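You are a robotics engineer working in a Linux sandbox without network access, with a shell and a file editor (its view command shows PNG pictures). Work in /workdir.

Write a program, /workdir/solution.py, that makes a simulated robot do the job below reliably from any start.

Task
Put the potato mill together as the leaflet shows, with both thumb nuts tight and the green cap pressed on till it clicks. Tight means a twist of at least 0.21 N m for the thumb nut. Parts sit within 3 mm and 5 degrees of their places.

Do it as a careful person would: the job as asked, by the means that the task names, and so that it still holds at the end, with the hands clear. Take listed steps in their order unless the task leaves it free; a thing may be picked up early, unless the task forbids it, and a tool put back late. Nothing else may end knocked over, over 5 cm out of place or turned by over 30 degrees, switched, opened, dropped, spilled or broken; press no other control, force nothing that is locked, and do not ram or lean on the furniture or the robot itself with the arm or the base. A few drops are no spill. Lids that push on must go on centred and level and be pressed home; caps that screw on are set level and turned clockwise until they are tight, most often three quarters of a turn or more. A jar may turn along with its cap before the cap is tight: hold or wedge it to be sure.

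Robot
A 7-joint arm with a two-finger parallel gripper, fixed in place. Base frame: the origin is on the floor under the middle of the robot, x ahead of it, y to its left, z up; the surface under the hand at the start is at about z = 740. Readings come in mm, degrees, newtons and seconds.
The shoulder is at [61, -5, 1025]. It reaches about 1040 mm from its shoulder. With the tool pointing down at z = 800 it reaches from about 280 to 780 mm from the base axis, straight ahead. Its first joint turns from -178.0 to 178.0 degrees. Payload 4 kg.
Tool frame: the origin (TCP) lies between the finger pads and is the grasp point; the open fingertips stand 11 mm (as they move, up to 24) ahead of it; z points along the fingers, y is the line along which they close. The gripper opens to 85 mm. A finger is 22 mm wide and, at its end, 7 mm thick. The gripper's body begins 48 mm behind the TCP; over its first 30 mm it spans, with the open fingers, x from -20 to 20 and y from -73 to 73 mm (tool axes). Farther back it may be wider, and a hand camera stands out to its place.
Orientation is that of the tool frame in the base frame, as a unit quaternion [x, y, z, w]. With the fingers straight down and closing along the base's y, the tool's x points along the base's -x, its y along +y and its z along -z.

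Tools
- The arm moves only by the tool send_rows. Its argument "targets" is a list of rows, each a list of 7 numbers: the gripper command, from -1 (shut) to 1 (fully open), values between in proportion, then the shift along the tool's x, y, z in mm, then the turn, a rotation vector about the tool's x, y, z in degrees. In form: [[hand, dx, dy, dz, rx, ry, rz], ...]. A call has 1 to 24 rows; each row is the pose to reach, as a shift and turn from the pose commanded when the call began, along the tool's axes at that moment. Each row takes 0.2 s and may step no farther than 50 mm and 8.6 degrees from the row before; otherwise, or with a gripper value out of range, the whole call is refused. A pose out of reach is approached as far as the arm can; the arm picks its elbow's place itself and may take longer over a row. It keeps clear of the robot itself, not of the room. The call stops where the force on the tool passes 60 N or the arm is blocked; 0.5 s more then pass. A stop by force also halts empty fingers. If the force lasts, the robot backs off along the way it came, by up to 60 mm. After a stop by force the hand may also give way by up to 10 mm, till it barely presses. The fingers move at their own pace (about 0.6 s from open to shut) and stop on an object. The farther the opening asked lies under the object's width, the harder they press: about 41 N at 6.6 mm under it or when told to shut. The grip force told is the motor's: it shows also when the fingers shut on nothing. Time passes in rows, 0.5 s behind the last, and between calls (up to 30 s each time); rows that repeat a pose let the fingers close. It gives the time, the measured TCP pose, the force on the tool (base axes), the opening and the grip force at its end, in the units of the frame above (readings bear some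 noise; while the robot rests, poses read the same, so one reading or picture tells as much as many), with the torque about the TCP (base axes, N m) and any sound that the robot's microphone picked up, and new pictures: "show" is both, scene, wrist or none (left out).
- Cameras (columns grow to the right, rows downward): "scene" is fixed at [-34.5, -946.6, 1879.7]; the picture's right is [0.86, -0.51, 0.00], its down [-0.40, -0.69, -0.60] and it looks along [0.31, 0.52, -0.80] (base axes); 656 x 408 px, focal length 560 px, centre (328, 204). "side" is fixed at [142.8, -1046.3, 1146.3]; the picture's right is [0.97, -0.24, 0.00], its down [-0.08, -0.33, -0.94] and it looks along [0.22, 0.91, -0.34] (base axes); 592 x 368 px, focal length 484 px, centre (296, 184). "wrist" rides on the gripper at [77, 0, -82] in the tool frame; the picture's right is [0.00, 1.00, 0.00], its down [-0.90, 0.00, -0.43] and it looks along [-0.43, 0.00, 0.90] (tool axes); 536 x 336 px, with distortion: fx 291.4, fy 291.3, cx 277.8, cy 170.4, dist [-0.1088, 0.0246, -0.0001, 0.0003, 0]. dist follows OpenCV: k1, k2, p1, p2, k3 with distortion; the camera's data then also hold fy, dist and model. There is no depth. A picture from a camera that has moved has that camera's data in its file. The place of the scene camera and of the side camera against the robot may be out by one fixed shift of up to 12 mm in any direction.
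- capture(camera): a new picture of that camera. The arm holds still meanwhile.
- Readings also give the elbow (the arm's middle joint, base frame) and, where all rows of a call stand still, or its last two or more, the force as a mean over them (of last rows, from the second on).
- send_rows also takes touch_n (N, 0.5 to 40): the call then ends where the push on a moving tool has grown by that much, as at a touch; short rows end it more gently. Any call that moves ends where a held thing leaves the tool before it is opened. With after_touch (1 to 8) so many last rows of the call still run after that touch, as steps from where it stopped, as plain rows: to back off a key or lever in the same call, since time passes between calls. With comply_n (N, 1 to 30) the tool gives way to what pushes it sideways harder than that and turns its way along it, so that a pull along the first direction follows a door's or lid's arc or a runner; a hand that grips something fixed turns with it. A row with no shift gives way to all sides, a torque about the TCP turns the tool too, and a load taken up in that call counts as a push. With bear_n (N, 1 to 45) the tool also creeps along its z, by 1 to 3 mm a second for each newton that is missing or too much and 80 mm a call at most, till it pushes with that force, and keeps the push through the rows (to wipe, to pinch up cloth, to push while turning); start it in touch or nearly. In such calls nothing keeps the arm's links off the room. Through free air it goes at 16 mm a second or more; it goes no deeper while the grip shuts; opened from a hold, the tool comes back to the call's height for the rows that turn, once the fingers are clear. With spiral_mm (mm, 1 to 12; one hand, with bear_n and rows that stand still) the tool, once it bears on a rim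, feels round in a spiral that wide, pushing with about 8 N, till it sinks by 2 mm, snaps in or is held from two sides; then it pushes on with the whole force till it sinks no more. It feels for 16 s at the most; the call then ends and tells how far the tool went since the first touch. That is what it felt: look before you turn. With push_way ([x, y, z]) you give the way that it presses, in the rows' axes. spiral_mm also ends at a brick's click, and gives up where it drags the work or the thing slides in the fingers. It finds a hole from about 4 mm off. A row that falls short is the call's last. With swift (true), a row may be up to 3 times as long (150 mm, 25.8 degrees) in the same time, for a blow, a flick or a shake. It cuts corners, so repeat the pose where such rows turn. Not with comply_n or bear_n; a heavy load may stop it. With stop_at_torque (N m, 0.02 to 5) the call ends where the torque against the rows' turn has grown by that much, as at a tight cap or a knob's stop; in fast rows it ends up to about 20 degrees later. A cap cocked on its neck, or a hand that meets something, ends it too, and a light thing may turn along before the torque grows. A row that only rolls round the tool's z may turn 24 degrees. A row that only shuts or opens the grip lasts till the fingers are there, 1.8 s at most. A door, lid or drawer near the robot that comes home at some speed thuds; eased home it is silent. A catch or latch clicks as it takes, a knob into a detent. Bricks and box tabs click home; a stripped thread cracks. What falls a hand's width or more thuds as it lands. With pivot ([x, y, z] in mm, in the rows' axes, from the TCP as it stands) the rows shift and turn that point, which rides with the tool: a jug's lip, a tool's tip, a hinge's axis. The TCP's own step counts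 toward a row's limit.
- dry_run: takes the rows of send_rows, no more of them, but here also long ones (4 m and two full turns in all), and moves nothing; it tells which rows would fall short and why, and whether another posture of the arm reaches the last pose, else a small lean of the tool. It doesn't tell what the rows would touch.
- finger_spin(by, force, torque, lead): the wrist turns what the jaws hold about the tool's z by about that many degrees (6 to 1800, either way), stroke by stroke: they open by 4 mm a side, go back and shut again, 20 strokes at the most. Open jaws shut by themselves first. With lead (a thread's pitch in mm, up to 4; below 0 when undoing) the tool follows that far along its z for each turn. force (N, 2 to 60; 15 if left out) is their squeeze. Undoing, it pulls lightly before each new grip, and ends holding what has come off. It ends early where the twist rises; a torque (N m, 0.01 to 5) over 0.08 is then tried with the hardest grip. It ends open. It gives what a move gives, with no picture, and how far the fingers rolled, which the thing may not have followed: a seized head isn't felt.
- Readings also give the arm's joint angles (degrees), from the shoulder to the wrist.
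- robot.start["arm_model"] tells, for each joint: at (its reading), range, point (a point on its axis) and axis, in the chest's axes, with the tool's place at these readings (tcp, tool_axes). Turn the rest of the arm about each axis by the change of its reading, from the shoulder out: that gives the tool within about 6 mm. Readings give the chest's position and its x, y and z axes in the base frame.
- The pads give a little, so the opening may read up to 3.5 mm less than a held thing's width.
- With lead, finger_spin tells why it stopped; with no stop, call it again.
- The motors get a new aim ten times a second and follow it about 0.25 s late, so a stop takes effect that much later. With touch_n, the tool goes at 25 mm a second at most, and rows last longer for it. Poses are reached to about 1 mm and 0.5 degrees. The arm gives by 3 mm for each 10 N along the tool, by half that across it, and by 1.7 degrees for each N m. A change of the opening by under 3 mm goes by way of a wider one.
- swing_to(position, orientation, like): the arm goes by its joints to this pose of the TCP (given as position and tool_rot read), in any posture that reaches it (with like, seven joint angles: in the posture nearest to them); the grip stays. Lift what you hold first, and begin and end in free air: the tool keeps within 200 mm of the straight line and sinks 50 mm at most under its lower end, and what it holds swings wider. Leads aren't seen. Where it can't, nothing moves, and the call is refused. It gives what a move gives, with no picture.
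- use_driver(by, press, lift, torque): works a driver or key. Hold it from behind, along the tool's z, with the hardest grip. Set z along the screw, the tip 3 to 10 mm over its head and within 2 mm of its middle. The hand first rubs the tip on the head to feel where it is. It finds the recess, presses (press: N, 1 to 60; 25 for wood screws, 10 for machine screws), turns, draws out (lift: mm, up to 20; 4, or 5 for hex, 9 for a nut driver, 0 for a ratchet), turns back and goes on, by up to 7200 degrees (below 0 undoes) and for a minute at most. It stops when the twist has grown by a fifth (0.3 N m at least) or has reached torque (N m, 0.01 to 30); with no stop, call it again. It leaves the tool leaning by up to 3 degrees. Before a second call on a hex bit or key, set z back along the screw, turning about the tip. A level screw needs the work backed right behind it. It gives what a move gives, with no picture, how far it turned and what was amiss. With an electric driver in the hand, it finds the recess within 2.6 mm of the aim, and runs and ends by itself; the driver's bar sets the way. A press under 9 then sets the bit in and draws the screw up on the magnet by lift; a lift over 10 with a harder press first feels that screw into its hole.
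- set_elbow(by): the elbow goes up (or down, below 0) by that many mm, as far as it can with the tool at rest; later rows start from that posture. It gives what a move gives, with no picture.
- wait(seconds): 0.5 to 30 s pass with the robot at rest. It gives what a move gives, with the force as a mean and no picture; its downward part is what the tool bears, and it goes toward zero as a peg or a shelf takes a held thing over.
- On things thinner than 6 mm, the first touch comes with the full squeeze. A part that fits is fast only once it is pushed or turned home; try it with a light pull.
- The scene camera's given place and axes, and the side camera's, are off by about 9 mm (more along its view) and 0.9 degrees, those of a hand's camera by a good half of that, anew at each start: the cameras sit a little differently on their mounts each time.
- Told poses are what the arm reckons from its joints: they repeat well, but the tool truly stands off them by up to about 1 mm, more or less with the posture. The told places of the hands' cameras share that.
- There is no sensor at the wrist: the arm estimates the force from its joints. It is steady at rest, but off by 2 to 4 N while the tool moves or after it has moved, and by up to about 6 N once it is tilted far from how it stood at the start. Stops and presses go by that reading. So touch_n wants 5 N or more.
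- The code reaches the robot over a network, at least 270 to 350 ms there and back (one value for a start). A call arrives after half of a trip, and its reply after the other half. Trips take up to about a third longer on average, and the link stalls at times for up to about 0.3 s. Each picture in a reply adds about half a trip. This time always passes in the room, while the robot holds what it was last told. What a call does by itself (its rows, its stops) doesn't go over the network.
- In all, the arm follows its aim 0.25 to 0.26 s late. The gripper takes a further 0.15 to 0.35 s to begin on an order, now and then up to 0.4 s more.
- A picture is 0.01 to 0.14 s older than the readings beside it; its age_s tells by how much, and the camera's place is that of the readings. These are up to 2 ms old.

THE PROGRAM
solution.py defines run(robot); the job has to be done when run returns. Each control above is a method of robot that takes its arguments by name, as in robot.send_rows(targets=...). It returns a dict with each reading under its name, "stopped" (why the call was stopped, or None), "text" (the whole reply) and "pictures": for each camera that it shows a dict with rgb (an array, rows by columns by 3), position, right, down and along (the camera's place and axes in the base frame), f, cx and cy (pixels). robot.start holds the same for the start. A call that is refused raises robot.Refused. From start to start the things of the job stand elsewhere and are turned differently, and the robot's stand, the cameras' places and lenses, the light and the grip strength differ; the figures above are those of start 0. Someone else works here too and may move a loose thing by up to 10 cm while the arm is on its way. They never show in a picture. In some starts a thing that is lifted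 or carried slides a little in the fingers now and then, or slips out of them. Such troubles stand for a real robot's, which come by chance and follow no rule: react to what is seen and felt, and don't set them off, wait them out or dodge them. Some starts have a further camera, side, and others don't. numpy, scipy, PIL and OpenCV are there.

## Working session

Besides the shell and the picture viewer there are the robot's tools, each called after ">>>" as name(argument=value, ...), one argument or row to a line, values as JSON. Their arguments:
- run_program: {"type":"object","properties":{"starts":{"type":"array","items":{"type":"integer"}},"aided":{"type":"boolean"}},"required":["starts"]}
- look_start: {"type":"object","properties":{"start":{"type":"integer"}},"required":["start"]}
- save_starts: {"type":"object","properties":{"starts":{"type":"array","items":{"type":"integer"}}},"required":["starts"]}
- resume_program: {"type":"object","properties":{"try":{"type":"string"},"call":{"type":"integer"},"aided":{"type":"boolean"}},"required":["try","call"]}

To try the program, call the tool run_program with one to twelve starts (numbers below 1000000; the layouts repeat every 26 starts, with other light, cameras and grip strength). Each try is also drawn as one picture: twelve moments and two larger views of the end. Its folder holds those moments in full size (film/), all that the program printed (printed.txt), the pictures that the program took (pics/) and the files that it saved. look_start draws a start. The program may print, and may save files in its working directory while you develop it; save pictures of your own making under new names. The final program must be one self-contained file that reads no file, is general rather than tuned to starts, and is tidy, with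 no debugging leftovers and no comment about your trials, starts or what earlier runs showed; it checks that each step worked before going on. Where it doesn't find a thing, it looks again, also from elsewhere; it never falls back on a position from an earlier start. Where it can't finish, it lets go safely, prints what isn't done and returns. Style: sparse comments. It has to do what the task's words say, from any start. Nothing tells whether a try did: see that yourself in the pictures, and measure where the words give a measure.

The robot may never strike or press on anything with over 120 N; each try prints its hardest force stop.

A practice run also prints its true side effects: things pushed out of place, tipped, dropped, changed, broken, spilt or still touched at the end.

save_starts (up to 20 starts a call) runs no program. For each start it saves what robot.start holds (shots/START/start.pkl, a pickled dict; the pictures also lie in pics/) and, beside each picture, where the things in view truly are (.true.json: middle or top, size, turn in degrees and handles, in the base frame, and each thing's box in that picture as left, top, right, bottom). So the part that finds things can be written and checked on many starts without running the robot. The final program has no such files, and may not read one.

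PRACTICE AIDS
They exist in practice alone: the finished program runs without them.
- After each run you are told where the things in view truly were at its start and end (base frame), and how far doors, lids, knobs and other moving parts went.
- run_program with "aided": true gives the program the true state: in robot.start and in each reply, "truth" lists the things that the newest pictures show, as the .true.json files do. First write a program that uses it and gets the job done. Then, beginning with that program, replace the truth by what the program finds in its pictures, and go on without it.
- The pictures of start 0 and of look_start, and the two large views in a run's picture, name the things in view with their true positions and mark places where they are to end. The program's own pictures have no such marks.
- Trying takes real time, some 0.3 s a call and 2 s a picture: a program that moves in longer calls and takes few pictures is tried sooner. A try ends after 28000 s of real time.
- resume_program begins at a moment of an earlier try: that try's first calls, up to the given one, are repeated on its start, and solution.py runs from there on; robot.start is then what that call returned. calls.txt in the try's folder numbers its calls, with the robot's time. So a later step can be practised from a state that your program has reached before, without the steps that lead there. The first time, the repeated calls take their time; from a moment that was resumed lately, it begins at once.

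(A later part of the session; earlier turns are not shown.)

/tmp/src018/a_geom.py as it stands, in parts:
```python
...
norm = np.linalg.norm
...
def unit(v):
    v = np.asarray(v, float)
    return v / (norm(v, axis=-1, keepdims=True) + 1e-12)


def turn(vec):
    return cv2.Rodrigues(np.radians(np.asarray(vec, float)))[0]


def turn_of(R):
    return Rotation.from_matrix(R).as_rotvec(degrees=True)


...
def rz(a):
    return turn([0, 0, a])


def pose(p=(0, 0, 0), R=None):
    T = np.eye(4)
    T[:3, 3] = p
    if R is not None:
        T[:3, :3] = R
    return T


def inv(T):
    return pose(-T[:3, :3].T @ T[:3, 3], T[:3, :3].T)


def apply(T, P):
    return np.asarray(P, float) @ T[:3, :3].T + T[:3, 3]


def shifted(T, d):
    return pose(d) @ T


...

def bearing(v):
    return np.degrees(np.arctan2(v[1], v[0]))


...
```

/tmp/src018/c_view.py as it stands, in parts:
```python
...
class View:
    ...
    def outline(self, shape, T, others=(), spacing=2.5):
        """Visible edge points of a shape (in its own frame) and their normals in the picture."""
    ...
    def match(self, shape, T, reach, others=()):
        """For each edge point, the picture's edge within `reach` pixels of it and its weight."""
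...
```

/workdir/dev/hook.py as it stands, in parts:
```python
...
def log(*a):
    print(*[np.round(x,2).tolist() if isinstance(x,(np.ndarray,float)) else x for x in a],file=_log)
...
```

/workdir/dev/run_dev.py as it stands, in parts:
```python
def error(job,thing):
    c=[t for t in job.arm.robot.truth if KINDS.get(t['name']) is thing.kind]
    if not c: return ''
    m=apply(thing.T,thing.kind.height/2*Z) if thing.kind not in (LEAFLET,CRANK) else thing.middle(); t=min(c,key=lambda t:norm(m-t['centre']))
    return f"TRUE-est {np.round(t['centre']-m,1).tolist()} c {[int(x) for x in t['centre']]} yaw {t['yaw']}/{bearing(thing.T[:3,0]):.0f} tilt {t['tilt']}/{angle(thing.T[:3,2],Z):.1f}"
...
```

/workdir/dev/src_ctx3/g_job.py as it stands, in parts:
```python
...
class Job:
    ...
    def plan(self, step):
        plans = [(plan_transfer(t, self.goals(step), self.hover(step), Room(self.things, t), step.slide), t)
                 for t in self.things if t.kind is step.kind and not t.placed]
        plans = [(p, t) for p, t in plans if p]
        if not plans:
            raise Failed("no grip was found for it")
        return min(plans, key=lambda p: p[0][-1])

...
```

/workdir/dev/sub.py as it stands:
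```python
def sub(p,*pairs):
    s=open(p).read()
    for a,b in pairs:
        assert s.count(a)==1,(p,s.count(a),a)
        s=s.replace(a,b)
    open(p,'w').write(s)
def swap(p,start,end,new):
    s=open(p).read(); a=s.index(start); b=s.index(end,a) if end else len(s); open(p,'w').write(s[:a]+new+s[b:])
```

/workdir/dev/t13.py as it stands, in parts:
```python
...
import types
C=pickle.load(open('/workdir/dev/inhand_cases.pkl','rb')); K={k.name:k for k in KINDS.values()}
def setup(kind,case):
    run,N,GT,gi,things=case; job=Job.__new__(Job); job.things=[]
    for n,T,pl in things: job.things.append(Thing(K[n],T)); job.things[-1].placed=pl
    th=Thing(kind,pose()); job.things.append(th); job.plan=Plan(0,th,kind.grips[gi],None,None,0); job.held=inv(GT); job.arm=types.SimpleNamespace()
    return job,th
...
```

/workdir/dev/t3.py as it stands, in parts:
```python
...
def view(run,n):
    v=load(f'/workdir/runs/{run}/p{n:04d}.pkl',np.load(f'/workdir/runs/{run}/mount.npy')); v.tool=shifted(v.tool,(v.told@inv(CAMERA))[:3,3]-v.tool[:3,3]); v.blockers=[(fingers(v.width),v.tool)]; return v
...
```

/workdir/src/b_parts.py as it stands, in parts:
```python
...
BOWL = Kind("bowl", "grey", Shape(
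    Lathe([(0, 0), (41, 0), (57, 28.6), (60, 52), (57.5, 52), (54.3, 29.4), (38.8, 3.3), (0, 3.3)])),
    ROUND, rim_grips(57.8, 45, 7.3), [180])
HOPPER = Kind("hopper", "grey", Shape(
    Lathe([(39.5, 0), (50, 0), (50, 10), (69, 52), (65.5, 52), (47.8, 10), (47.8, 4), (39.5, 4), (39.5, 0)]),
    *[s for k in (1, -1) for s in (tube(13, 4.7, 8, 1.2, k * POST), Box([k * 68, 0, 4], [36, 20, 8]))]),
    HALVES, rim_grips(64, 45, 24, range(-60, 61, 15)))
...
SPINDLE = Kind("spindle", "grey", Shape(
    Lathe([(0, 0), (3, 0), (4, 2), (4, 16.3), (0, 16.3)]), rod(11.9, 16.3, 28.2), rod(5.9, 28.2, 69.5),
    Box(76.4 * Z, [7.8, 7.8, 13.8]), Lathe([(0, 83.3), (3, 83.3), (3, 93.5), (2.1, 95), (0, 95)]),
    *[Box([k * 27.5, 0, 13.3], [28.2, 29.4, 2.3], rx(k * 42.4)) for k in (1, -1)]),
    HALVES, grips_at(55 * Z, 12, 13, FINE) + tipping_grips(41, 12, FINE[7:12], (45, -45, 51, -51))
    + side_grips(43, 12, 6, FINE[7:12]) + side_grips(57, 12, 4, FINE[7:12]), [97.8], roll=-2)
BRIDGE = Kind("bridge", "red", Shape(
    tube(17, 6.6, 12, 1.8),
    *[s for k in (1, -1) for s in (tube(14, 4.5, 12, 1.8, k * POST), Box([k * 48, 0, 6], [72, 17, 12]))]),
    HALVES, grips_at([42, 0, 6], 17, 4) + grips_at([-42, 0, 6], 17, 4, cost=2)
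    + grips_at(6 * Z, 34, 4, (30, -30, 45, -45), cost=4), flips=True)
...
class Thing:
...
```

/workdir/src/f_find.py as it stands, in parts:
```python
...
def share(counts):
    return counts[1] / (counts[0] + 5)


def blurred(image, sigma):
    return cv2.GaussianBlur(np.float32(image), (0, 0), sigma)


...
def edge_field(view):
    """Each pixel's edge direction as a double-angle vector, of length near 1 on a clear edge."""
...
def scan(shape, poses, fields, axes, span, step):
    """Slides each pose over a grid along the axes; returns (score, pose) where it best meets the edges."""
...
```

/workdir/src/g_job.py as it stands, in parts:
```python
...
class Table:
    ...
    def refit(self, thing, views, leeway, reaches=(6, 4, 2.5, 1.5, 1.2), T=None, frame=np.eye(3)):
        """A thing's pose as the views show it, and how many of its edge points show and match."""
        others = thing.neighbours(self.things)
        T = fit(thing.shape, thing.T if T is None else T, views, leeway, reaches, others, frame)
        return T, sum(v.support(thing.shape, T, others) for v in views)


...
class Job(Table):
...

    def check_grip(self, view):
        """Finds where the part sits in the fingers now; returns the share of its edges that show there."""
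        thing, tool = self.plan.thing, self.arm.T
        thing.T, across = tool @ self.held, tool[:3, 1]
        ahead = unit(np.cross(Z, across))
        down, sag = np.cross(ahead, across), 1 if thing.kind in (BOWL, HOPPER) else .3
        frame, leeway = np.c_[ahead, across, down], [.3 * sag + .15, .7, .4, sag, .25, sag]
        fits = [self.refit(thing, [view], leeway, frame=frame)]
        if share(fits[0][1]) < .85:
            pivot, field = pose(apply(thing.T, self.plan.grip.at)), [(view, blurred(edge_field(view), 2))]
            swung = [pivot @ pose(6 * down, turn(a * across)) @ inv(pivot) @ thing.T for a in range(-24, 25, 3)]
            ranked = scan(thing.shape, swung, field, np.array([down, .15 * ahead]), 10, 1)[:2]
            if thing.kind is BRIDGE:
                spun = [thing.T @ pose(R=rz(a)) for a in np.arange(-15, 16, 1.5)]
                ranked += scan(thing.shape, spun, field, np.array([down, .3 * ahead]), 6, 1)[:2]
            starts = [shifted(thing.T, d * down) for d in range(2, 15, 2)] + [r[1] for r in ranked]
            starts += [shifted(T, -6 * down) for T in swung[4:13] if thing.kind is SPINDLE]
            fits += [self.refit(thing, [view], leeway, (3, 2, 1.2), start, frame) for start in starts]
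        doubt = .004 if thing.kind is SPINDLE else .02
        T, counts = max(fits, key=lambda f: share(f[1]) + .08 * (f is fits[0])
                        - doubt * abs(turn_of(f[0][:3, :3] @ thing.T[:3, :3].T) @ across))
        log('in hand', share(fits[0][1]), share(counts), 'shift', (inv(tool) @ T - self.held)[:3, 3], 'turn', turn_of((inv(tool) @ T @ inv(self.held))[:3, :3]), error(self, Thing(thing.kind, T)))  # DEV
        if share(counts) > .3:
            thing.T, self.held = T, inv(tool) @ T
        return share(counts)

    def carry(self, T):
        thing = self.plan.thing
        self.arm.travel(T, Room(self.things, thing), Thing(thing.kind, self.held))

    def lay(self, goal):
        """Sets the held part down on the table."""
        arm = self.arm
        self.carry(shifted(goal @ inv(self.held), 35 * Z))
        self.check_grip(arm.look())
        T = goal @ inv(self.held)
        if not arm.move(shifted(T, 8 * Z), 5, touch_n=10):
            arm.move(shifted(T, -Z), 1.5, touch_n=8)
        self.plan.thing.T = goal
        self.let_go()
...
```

View /tmp/a.png

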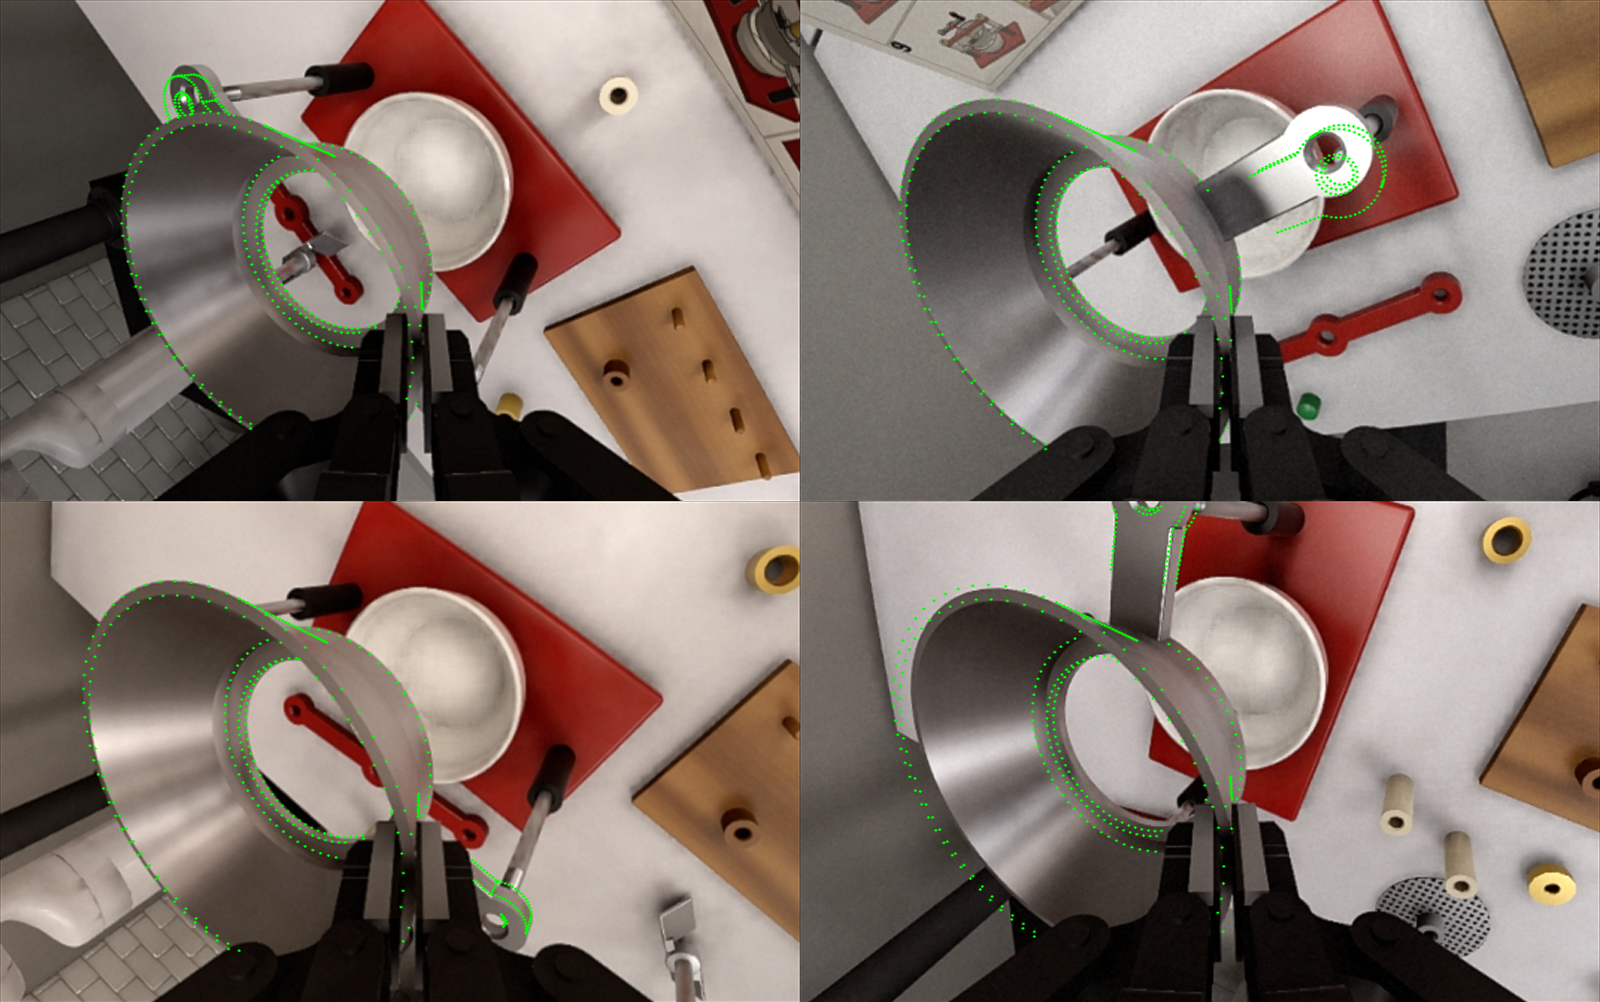

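```bash
cd /workdir; export OMP_NUM_THREADS=1 OPENBLAS_NUM_THREADS=1; cd dev; for k in bowl bridge crank spindle "sieve disc"; do python t13.py "$k" > "/tmp/old_$k.txt"; tail -1 "/tmp/old_$k.txt"; done; cat /tmp/old_bowl.txt
```

```text
0.556420865667033 [0.42 0.44 0.45 0.45 0.46 0.46 0.48 0.48 0.48 0.48 0.49 0.49]
0.866725980795956 [0.74 0.75 0.78 0.78 0.82 0.82 0.83 0.83 0.83 0.84 0.85 0.85]
0.7116083480440388 [0.58 0.59 0.6  0.63 0.64 0.64 0.65 0.66 0.66 0.66 0.66 0.67]
0.7486489199503634 [0.55 0.64 0.65 0.66 0.66 0.67 0.68 0.68 0.69 0.69 0.69 0.69]
0.7549510612980673 [0.62 0.65 0.66 0.68 0.69 0.69 0.7  0.7  0.71 0.71 0.72 0.73]
013_start10  | 0.61 [-0.5, 0.2, 0.4] (-0.0, 0.0, 0.8) 0.2s | 0.53 [0.1, 0.6, 1.1] (-0.0, 1.0, 0.6) 0.2s
013_start14  | 0.57 [1.3, 1.0, 0.3] (0.0, 0.0, 1.1) 0.2s | 0.66 [0.5, 1.9, 0.2] (0.0, 0.0, 0.3) 0.2s
013_start2  | 0.58 [0.9, 0.1, -1.5] (-0.0, 2.0, 0.7) 0.2s | 0.62 [0.8, 0.5, 2.8] (-0.0, 2.0, 0.3) 0.2s
013_start20  | 0.46 [-2.5, -1.9, -0.5] (-0.0, 1.0, 0.4) 0.2s | 0.56 [-1.9, -0.8, 0.3] (-0.0, 0.0, 1.3) 0.2s
013_start23  | 0.49 [1.0, 1.5, 1.8] (-0.0, 0.0, 0.7) 0.2s | 0.55 [-0.1, 1.0, 0.8] (-0.0, 0.0, 1.3) 0.2s
013_start24  | 0.53 [2.6, 1.1, 1.0] (-0.0, 0.0, 0.9) 0.2s | 0.55 [2.2, 1.7, 1.0] (-0.0, 1.0, 0.4) 0.2s
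013_start4  | 0.59 [2.3, -0.4, 0.9] (0.0, 0.0, 0.2) 0.2s | 0.65 [2.5, -0.3, 0.7] (0.0, 0.0, 0.4) 0.3s
013_start7  | 0.51 [-2.3, -1.2, 0.1] (-0.0, 0.0, 0.2) 0.2s | 0.48 [-2.0, -0.6, 0.3] (-0.0, 0.0, 0.2) 0.2s
013_start8  | 0.57 [2.2, -2.1, 2.6] (-0.0, 0.0, 1.2) 0.2s | 0.56 [2.7, -2.5, 1.9] (-0.0, 0.0, 1.1) 0.2s
018_start10  | 0.65 [-0.5, 0.4, -0.5] (-0.0, 0.0, 1.3) 0.2s | 0.68 [-0.4, 0.7, 0.3] (-0.0, 1.0, 0.4) 0.2s
018_start11  | 0.64 [2.5, 0.1, -0.0] (0.0, 0.0, 1.1) 0.2s | 0.63 [2.2, 0.3, -0.2] (0.0, 1.0, 0.2) 0.2s
018_start17  | 0.57 [-0.8, -0.7, -0.1] (-0.0, 0.0, 0.8) 0.2s | 0.61 [-1.3, 0.3, -0.0] (-0.0, 0.0, 0.5) 0.2s
018_start18  | 0.45 [0.6, 1.8, 0.2] (0.0, 1.0, 1.4) 0.2s | 0.56 [0.5, 2.4, -0.3] (0.0, 0.0, 1.3) 0.2s
018_start19  | 0.45 [1.6, 0.1, 0.9] (0.0, 0.0, 0.5) 0.2s | 0.59 [2.3, 0.3, 0.5] (0.0, 0.0, 0.7) 0.2s
018_start2  | 0.58 [-0.2, -0.7, 1.1] (-0.0, 0.0, 1.1) 0.2s | 0.55 [-0.3, -0.7, 0.4] (-0.0, 1.0, 2.2) 0.3s
018_start21  | 0.42 [0.7, -0.4, -0.1] (0.0, 0.0, 1.6) 0.2s | 0.46 [-0.2, -0.6, 0.1] (0.0, 1.0, 0.5) 0.2s
018_start22  | 0.54 [0.5, 0.7, 0.9] (-0.0, 0.0, 1.2) 0.2s | 0.55 [-0.2, 0.7, 0.4] (-0.0, 1.0, 0.2) 0.2s
018_start3  | 0.57 [1.1, 1.7, 1.0] (0.0, 0.0, 0.7) 0.2s | 0.56 [1.5, 2.0, 1.0] (0.0, 1.0, 0.4) 0.3s
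018_start5  | 0.51 [-0.4, -0.6, 0.1] (0.0, 0.0, 1.2) 0.2s | 0.55 [0.5, -0.2, 0.9] (0.0, 2.0, 0.1) 0.2s
018_start9  | 0.55 [2.9, -1.2, 3.3] (0.0, 0.0, 0.7) 0.2s | 0.58 [2.4, -1.1, 3.2] (0.0, 1.0, 1.1) 0.2s
023_start26  | 0.60 [1.2, 2.2, -0.4] (0.0, 1.0, 0.6) 0.2s | 0.57 [0.6, 1.4, -0.7] (0.0, 1.0, 0.4) 0.2s
023_start27  | 0.51 [-0.4, -0.6, 0.0] (-0.0, 0.0, 1.1) 0.2s | 0.58 [-0.1, -0.7, 0.1] (-0.0, 1.0, 1.0) 0.2s
023_start30  | 0.72 [1.3, 2.3, 1.4] (0.0, 1.0, 0.7) 0.2s | 0.71 [0.8, 2.4, 1.1] (0.0, 1.0, 0.3) 0.3s
023_start31  | 0.49 [-0.4, -0.3, 0.9] (0.0, 0.0, 0.4) 0.2s | 0.54 [-1.2, 0.6, 1.1] (0.0, 2.0, 2.1) 0.2s
023_start32  | 0.48 [0.7, 2.8, -0.4] (0.0, 0.0, 0.6) 0.2s | 0.52 [-0.5, 2.7, -0.0] (0.0, 1.0, 0.9) 0.2s
023_start33  | 0.62 [-2.3, -1.1, 0.8] (-0.0, 1.0, 0.3) 0.2s | 0.64 [-1.5, -0.7, 0.8] (-0.0, 1.0, 0.1) 0.2s
023_start37  | 0.54 [-0.8, 0.5, -0.9] (0.0, 1.0, 0.1) 0.2s | 0.61 [-1.3, 0.5, -1.1] (0.0, 1.0, 0.5) 0.2s
023_start41  | 0.48 [1.2, 1.3, 0.2] (0.0, 0.0, 0.6) 0.2s | 0.52 [0.6, 1.0, 0.6] (0.0, 1.0, 1.4) 0.2s
023_start42  | 0.44 [0.2, 0.2, 0.7] (0.0, 1.0, 0.9) 0.2s | 0.48 [0.0, -0.6, 1.0] (0.0, 1.0, 0.4) 0.2s
023_start44  | 0.52 [1.5, -0.1, -0.3] (0.0, 0.0, 0.8) 0.2s | 0.49 [0.6, -0.0, 0.1] (0.0, 1.0, 0.8) 0.2s
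0.556420865667033 [0.42 0.44 0.45 0.45 0.46 0.46 0.48 0.48 0.48 0.48 0.49 0.49]
```

```bash
cd /workdir; export OMP_NUM_THREADS=1 OPENBLAS_NUM_THREADS=1; cp -r src src_023; cat > /tmp/e.py <<'E'
import sys; sys.path.insert(0,'/workdir/dev')
from sub import *
sub('/workdir/src/a_geom.py',('''def bearing(v):''','''def swung(T, point, vec):
    """T turned about a point."""
    return pose(point, turn(vec)) @ pose(-point) @ T


def bearing(v):'''))
swap('/workdir/src/g_job.py','    def check_grip','    def carry','''    def check_grip(self, view):
        """Finds where the part sits in the fingers now; returns the share of its edges that show there."""
        thing, tool = self.plan.thing, self.arm.T
        thing.T, across = tool @ self.held, tool[:3, 1]
        ahead, pivot = unit(np.cross(Z, across)), apply(thing.T, self.plan.grip.at)
        down, sag = np.cross(ahead, across), 1 if thing.kind in (BOWL, HOPPER) else .3
        frame, leeway = np.c_[ahead, across, down], [.3 * sag + .15, .7, .4, sag, .25, sag]
        field, doubt = [(view, blurred(edge_field(view), 2))], .004 if thing.kind is SPINDLE else .02
        fits = [self.refit(thing, [view], leeway, frame=frame)]

        def best():
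            return max(fits, key=lambda f: share(f[1]) + .08 * (f is fits[0])
                       - doubt * abs(turn_of(f[0][:3, :3] @ thing.T[:3, :3].T) @ across))

        def consider(poses, span=0):
            if span:
                poses = [T for _, T in scan(thing.shape, poses, field, np.array([down, .15 * ahead]), span, 1)[:2]]
            fits.extend(self.refit(thing, [view], leeway, (3, 2, 1.2), T, frame) for T in poses)

        if share(fits[0][1]) < .85:
            tilted = [swung(shifted(thing.T, 6 * down), pivot + 6 * down, a * across) for a in range(-24, 25, 3)]
            consider(tilted, 10)
            consider([shifted(thing.T, d * down) for d in range(2, 15, 2)])
            if thing.kind is SPINDLE:
                consider([shifted(T, -6 * down) for T in tilted[4:13]])
            if thing.kind is BRIDGE:
                consider([thing.T @ pose(R=rz(a)) for a in np.arange(-15, 16, 1.5)], 6)
            if thing.kind in (BOWL, HOPPER):
                for T in (thing.T, best()[0]):
                    consider([swung(T, pivot, a * ahead + b * across) for a in range(-4, 5) for b in range(-3, 4)], 3)
            if thing.kind is HOPPER:
                consider([best()[0] @ pose(R=rz(a)) for a in np.arange(-9, 10, .75)], 1)
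        T, counts = best()
        log('in hand', share(fits[0][1]), share(counts), 'shift', (inv(tool) @ T - self.held)[:3, 3], 'turn', turn_of((inv(tool) @ T @ inv(self.held))[:3, :3]), error(self, Thing(thing.kind, T)))  # DEV
        if share(counts) > .3:
            thing.T, self.held = T, inv(tool) @ T
        return share(counts)

''')
E
python /tmp/e.py; cd dev; python t13.py hopper; python t13.py bowl | tail -1; python t13.py bowl 023_start42 018_start21 018_start9 023_start30
```

```text
013_start10  | 0.88 [-2.0, 2.8, 0.0] (-0.6, 2.0, 1.9) 1.2s | 0.84 [-1.8, 2.1, 0.2] (0.1, 1.0, 1.5) 1.1s
013_start14  | 0.74 [-0.4, 1.7, 0.1] (-0.3, 2.0, 1.9) 1.1s | 0.72 [-0.3, 1.3, 0.7] (-0.3, 0.0, 0.4) 1.1s
013_start2  | 0.87 [1.2, -1.1, 0.1] (0.3, 1.0, 1.1) 0.1s | 0.86 [1.1, -1.2, 0.2] (0.2, 1.0, 0.4) 0.1s
013_start23  | 0.82 [-1.4, -1.5, 0.9] (0.3, 1.0, 0.6) 1.1s | 0.84 [-2.0, -1.0, 1.0] (0.1, 0.0, 0.4) 1.1s
013_start24  | 0.84 [0.3, 0.8, -0.8] (-0.7, 1.0, 1.0) 1.1s | 0.83 [0.6, 0.8, -0.2] (-0.2, 1.0, 0.4) 1.2s
013_start4  | 0.80 [0.9, -0.9, 0.4] (-0.2, 1.0, 0.5) 1.2s | 0.81 [0.4, -1.2, 0.0] (-0.6, 0.0, 0.3) 1.2s
013_start8  | 0.86 [0.9, 0.3, -0.5] (-0.4, 1.0, 0.7) 0.1s | 0.89 [1.3, -0.4, 0.3] (-0.2, 0.0, 0.2) 0.1s
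018_start10  | 0.89 [-0.6, 1.6, 0.1] (-0.1, 2.0, 2.0) 1.1s | 0.88 [-0.2, 1.1, 0.2] (0.4, 1.0, 0.9) 0.1s
018_start11  | 0.81 [1.5, 0.2, -0.4] (0.0, 1.0, 1.0) 1.0s | 0.84 [1.7, 0.8, -0.5] (-0.0, 0.0, 0.2) 1.1s
018_start17  | 0.87 [-2.5, 0.5, 0.5] (-0.0, 1.0, 1.5) 1.1s | 0.86 [-1.8, 1.1, 0.3] (-0.6, 0.0, 0.1) 0.1s
018_start18  | 0.77 [-0.6, -0.1, 0.3] (0.4, 1.0, 1.0) 1.1s | 0.80 [-0.4, 0.3, -0.3] (-0.2, 1.0, 1.0) 1.1s
018_start19  | 0.78 [0.6, 1.4, 0.5] (-0.5, 1.0, 0.7) 1.1s | 0.78 [0.3, 1.6, 0.3] (-0.5, 0.0, 0.2) 1.1s
018_start2  | 0.85 [1.5, -1.4, -0.2] (0.3, 1.0, 0.8) 0.1s | 0.86 [1.5, -1.0, 0.5] (0.2, 0.0, 0.3) 0.1s
018_start21  | 0.84 [-0.7, -0.3, -0.6] (0.1, 0.0, 0.3) 1.1s | 0.86 [-0.2, -1.3, 0.0] (-0.3, 0.0, 0.1) 0.1s
018_start22  | 0.87 [-1.1, 0.5, -0.1] (-0.3, 0.0, 0.6) 0.1s | 0.87 [-0.5, 1.0, -0.5] (-0.1, 0.0, 0.4) 0.1s
018_start3  | 0.77 [0.3, 1.7, 0.8] (0.4, 2.0, 1.9) 1.2s | 0.75 [0.1, 3.1, 0.7] (-0.1, 1.0, 0.8) 1.2s
018_start5  | 0.86 [-0.6, 0.7, -0.2] (0.1, 1.0, 1.2) 0.1s | 0.82 [-0.6, 0.2, -0.4] (0.1, 0.0, 0.1) 1.1s
018_start9  | 0.91 [0.2, 1.5, 0.1] (0.0, 1.0, 0.9) 0.1s | 0.91 [0.8, 1.2, 0.7] (0.0, 0.0, 0.5) 0.1s
023_start26  | 0.84 [0.8, 1.9, 0.3] (-0.3, 1.0, 0.7) 1.2s | 0.83 [0.7, 1.4, 0.1] (-0.3, 0.0, 0.4) 1.2s
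023_start27  | 0.86 [-1.3, -1.6, 0.4] (-0.1, 1.0, 1.1) 1.1s | 0.84 [-1.3, -2.5, -0.1] (-0.5, 0.0, 0.3) 1.1s
023_start30  | 0.85 [-2.6, 0.7, 0.3] (-0.6, 1.0, 0.8) 1.2s | 0.84 [-1.7, 0.1, 0.4] (-0.0, 1.0, 1.2) 1.2s
023_start31  | 0.84 [-1.3, 1.3, -0.2] (0.2, 2.0, 1.8) 1.1s | 0.81 [-0.8, 0.9, 0.2] (0.4, 0.0, 0.1) 1.1s
023_start32  | 0.89 [-2.0, 1.9, 0.7] (0.0, 1.0, 0.9) 0.1s | 0.90 [-1.1, 2.0, 0.9] (-0.5, 0.0, 0.4) 0.1s
023_start33  | 0.88 [-1.8, 1.0, 1.0] (0.2, 0.0, 0.1) 1.2s | 0.89 [-1.8, 1.2, 0.2] (0.2, 0.0, 0.1) 0.1s
023_start34  | 0.84 [-1.9, 1.8, -0.3] (-0.4, 2.0, 2.2) 1.2s | 0.84 [-2.2, 2.0, -0.5] (-0.3, 2.0, 2.2) 1.2s
023_start37  | 0.83 [-2.1, 0.7, -0.1] (0.3, 2.0, 2.2) 1.1s | 0.88 [-1.8, 0.4, 0.5] (0.0, 1.0, 0.6) 0.1s
023_start39  | 0.72 [-1.9, -1.5, -0.6] (-0.4, 1.0, 0.9) 1.0s | 0.68 [-1.9, -1.9, -0.6] (0.6, 0.0, 0.1) 1.0s
023_start41  | 0.76 [-1.2, 0.8, 1.1] (-0.6, 3.0, 3.1) 1.1s | 0.76 [-1.0, 0.4, 1.5] (-0.6, 3.0, 3.2) 1.1s
023_start42  | 0.86 [-1.0, -0.1, 0.5] (-0.2, 2.0, 1.4) 1.1s | 0.87 [-0.9, 0.3, 0.4] (-0.3, 1.0, 0.6) 0.1s
0.833603886806625 [0.68 0.72 0.72 0.74 0.75 0.76 0.76 0.77 0.77 0.78 0.78 0.8 ]
0.5972483546644419 [0.42 0.46 0.48 0.49 0.49 0.51 0.51 0.51 0.52 0.52 0.52 0.53]
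018_start21  | 0.42 [0.7, -0.4, -0.1] (0.0, 0.0, 1.6) 0.3s | 0.46 [-0.2, -0.6, 0.1] (0.0, 1.0, 0.5) 0.4s
018_start9  | 0.63 [3.0, -0.8, 2.5] (0.0, 0.0, 1.5) 0.3s | 0.64 [2.5, -0.9, 2.5] (0.0, 1.0, 1.0) 0.4s
023_start30  | 0.72 [1.1, 2.3, 1.3] (0.0, 1.0, 0.9) 0.3s | 0.69 [0.7, 2.4, 0.9] (0.0, 1.0, 0.4) 0.4s
023_start42  | 0.58 [0.9, 0.2, 1.7] (0.0, 1.0, 1.8) 0.4s | 0.63 [0.7, -1.1, 2.0] (0.0, 1.0, 1.1) 0.4s
0.5966002938449189 [0.42 0.46 0.58 0.63 0.63 0.64 0.69 0.72]
```

View /tmp/a.png

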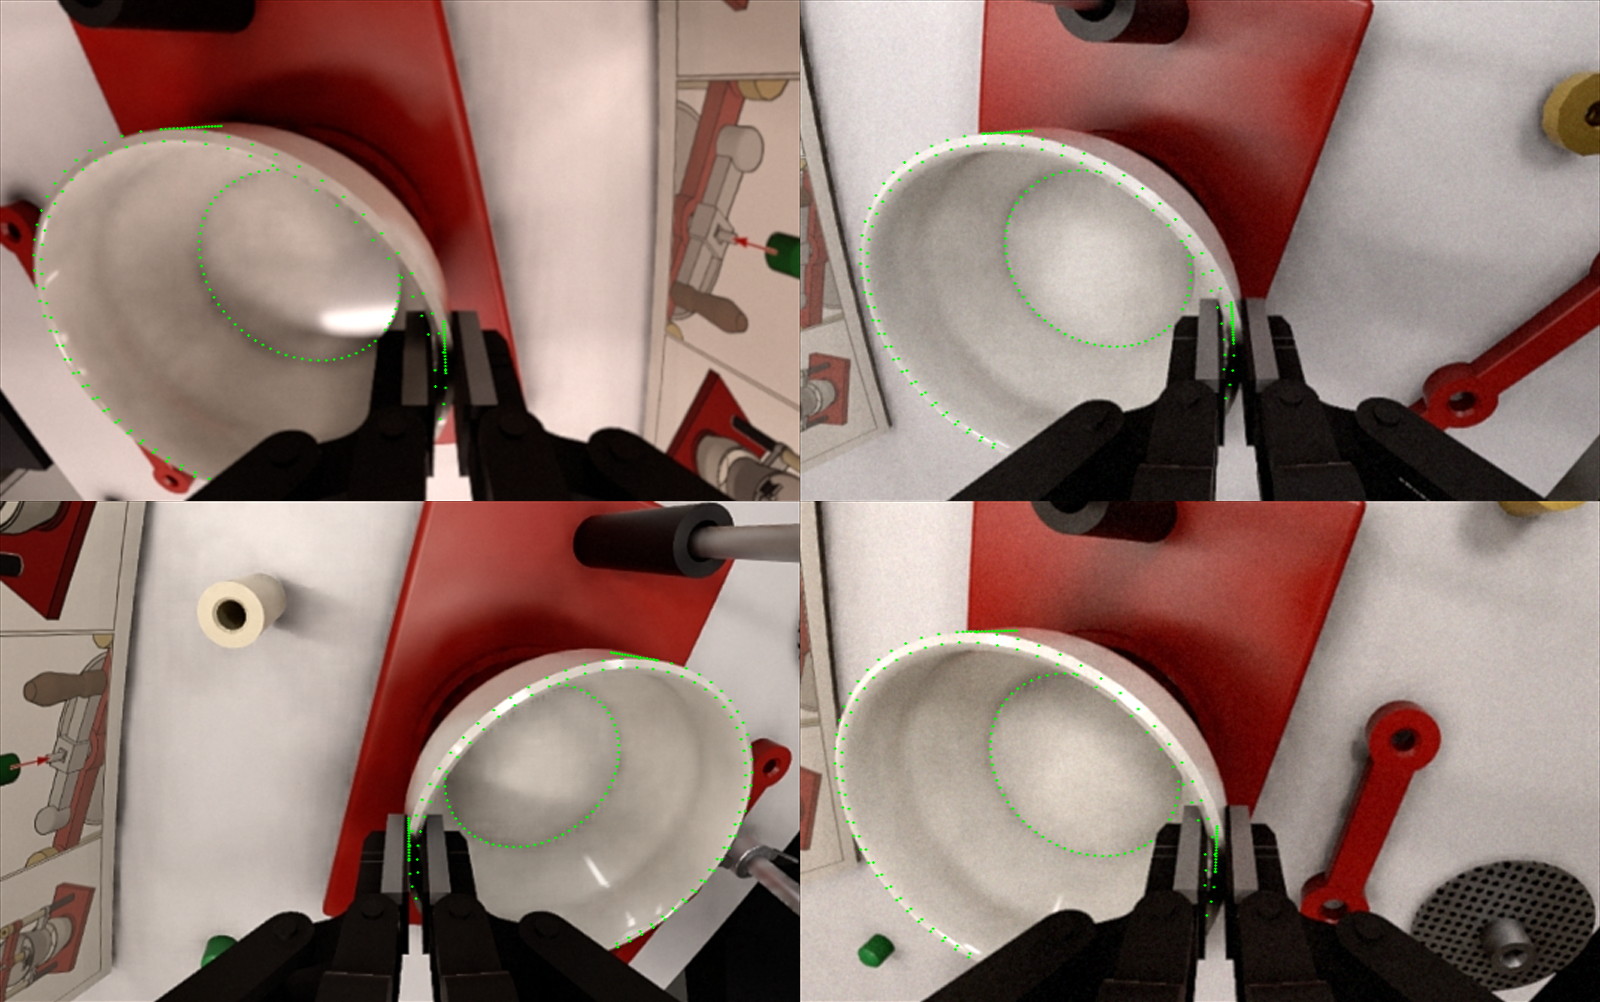

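```bash
cd /workdir; export OMP_NUM_THREADS=1 OPENBLAS_NUM_THREADS=1; cd dev; for k in bridge crank spindle "sieve disc"; do python t13.py "$k" | tail -1; done
cat > t14.py <<'E'
from t13 import *
kind=K[sys.argv[1]]; rng=np.random.default_rng(0); bad=0; n=0
for case in C[kind.name]:
    job,th=setup(kind,case); v=view(case[0],case[1][0]); job.arm.T=v.tool; s0=job.check_grip(v); T0=th.T
    for i in range(3):
        job,th=setup(kind,case); job.arm.T=v.tool; T=T0
        ac=v.tool[:3,1]; ah=unit(np.cross(Z,ac)); dn=np.cross(ah,ac); pv=apply(T,job.plan.grip.at)
        d=rng.uniform(0,5)*(i==1); sw=rng.uniform(-12,12)*(i==2); yw=rng.uniform(-6,6)*(kind is HOPPER); sg=rng.uniform(-2,2)*(kind in(HOPPER,BOWL))
        T=swung(shifted(T,-d*dn),pv,sw*ac+sg*ah)@pose(R=rz(yw)); job.held=inv(v.tool)@T
        s=job.check_grip(v); e=norm(apply(th.T,kind.shape.cloud)-apply(T0,kind.shape.cloud),axis=1).max(); n+=1
        if e>1.5: bad+=1; print(case[0],np.round([d,sw,yw,sg],1),round(s0,2),round(s,2),round(e,1))
print(bad,n)
E
python t14.py hopper; cd ..; cat runs/02[0-3]_*/log.txt runs/018_*/log.txt | grep -v '^  #' | python -c "
import sys,collections,re
D=collections.defaultdict(list); k=None; last=None
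for l in sys.stdin:
    if l.startswith('====='): k=re.match(r'===== (\D+) ',l).group(1); last=None
    if l.startswith('down left'): last=float(l.split()[2])
    if l.startswith('felt'): last=None
    if l.startswith('placed') and last is not None and float(l.split()[1])>.45: D[k].append(last); last=None
import numpy as np
for k,v in D.items(): print(k,len(v),np.percentile(v,[0,10,50,90,100]).round(1))
"
```

```text
0.8654140675616994 [0.69 0.74 0.78 0.78 0.82 0.82 0.83 0.83 0.83 0.84 0.85 0.85]
0.7116083480440388 [0.58 0.59 0.6  0.63 0.64 0.64 0.65 0.66 0.66 0.66 0.66 0.67]
0.7486489199503634 [0.55 0.64 0.65 0.66 0.66 0.67 0.68 0.68 0.69 0.69 0.69 0.69]
0.7549510612980673 [0.62 0.65 0.66 0.68 0.69 0.69 0.7  0.7  0.71 0.71 0.72 0.73]
013_start10 [ 0.  10.4  3.8 -2. ] 0.88 0.32 24.3
013_start14 [ 0.  -0.   2.8 -1.3] 0.74 0.67 5.1
013_start14 [ 4.3  0.  -2.4 -0.3] 0.74 0.74 4.6
013_start23 [ 0.   0.   5.2 -0.6] 0.82 0.72 9.9
013_start23 [ 2.9 -0.   1.1 -0.6] 0.82 0.75 2.6
013_start4 [ 0.  -9.5  1.5  1.7] 0.8 0.37 31.7
018_start17 [  0.  -10.4   4.1  -1.7] 0.87 0.24 28.2
018_start3 [ 0.  -0.  -4.3  0.7] 0.77 0.7 9.4
023_start31 [ 4.4 -0.   2.5  1.2] 0.84 0.71 1.7
023_start34 [ 0.  10.4  2.2  1.3] 0.84 0.32 18.7
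023_start37 [ 0.   0.  -5.5  0.8] 0.83 0.74 9.7
023_start39 [ 0.  -0.   1.1 -1.5] 0.72 0.68 1.6
023_start39 [ 3.6 -0.  -3.7  1.5] 0.72 0.7 8.9
023_start39 [ 0.  -0.4  4.8 -1.7] 0.72 0.63 11.0
023_start41 [ 0.  -0.  -3.9  0.7] 0.76 0.71 5.2
023_start41 [ 1.8 -0.   5.3 -1.2] 0.76 0.66 9.3
023_start42 [ 0.   0.  -3.3  0.2] 0.86 0.76 5.4
023_start42 [0.1 0.  2.6 0.6] 0.86 0.78 1.7
18 87
crank 13 [-0.2 -0.1  0.4  0.8  2.4]
black sleeve 48 [-1.  -0.3  0.2  0.6  2.4]
bowl 23 [-0.3  0.   1.   2.3  2.4]
hopper 21 [-0.8  0.   1.   2.1  2.7]
sieve disc 21 [0.  0.2 0.4 0.8 1. ]
spindle 21 [-0.2 -0.1  0.4  1.4  1.6]
cream sleeve 42 [-0.   0.2  0.8  1.3  1.6]
brass collar 21 [0.1 0.4 0.8 1.8 2.9]
bridge 20 [0.2 0.4 0.7 1.1 1.5]
thumb nut 36 [-0.1  0.7  1.2  1.8  2.2]
cap 5 [-0.1  0.   0.2  0.4  0.4]
```

```bash
cd /workdir; export OMP_NUM_THREADS=1 OPENBLAS_NUM_THREADS=1; cd dev; cat > /tmp/v.py <<'E'
import sys; sys.path.insert(0,'/workdir/dev')
from t13 import *
v=view('023_start33',99)
for g in HOPPER.grips[:len(HOPPER.grips)//2]:
    if abs(g.lean)>13: continue
    T=v.tool@inv(g.T); P,n=v.outline(HOPPER.shape,T); ear=norm(P[:,:2],axis=1)>78
    print(round(g.lean),np.round(g.at),round(bearing(g.at)), 'side',np.sign((inv(g.T)@[0,0,0,1])[1]),len(P),ear.sum())
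E
python /tmp/v.py | sort -k1,1n -s | awk '{print}' | head -60
```

```text
-12 [55. 32. 45.] 30 side -1.0 477 183
-12 [45. 45. 45.] 45 side -1.0 436 136
-12 [32. 55. 45.] 60 side -1.0 374 68
-12 [17. 62. 45.] 75 side -1.0 316 14
-12 [ 0. 64. 45.] 90 side -1.0 309 9
-12 [-17.  62.  45.] 105 side -1.0 321 21
-12 [-32.  55.  45.] 120 side -1.0 384 84
-12 [-45.  45.  45.] 135 side -1.0 438 143
-12 [-55.  32.  45.] 150 side -1.0 449 149
-12 [-55. -32.  45.] -150 side 1.0 442 147
-12 [-45. -45.  45.] -135 side 1.0 433 142
-12 [-32. -55.  45.] -120 side 1.0 378 83
-12 [-17. -62.  45.] -105 side 1.0 316 21
-12 [  0. -64.  45.] -90 side 1.0 303 9
-12 [ 17. -62.  45.] -75 side 1.0 310 14
-12 [ 32. -55.  45.] -60 side 1.0 365 64
-12 [ 45. -45.  45.] -45 side 1.0 427 133
-12 [ 55. -32.  45.] -30 side 1.0 482 189
0 [55. 32. 45.] 30 side -1.0 335 52
0 [45. 45. 45.] 45 side -1.0 379 100
0 [32. 55. 45.] 60 side -1.0 442 151
0 [17. 62. 45.] 75 side -1.0 395 97
0 [ 0. 64. 45.] 90 side -1.0 361 66
0 [-17.  62.  45.] 105 side -1.0 367 75
0 [-32.  55.  45.] 120 side -1.0 411 119
0 [-45.  45.  45.] 135 side -1.0 434 142
0 [-55.  32.  45.] 150 side -1.0 435 142
0 [-55. -32.  45.] -150 side 1.0 426 142
0 [-45. -45.  45.] -135 side 1.0 428 142
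0 [-32. -55.  45.] -120 side 1.0 404 119
0 [-17. -62.  45.] -105 side 1.0 359 75
0 [  0. -64.  45.] -90 side 1.0 356 69
0 [ 17. -62.  45.] -75 side 1.0 388 98
0 [ 32. -55.  45.] -60 side 1.0 436 150
0 [ 45. -45.  45.] -45 side 1.0 373 98
0 [ 55. -32.  45.] -30 side 1.0 337 60
12 [55. 32. 45.] 30 side -1.0 292 14
12 [45. 45. 45.] 45 side -1.0 313 33
12 [32. 55. 45.] 60 side -1.0 424 141
12 [17. 62. 45.] 75 side -1.0 420 130
12 [ 0. 64. 45.] 90 side -1.0 430 134
12 [-17.  62.  45.] 105 side -1.0 426 131
12 [-32.  55.  45.] 120 side -1.0 423 133
12 [-45.  45.  45.] 135 side -1.0 427 137
12 [-55.  32.  45.] 150 side -1.0 419 134
12 [-55. -32.  45.] -150 side 1.0 400 132
12 [-45. -45.  45.] -135 side 1.0 409 134
12 [-32. -55.  45.] -120 side 1.0 406 131
12 [-17. -62.  45.] -105 side 1.0 407 129
12 [  0. -64.  45.] -90 side 1.0 411 131
12 [ 17. -62.  45.] -75 side 1.0 404 129
12 [ 32. -55.  45.] -60 side 1.0 403 135
12 [ 45. -45.  45.] -45 side 1.0 296 29
12 [ 55. -32.  45.] -30 side 1.0 283 19
```

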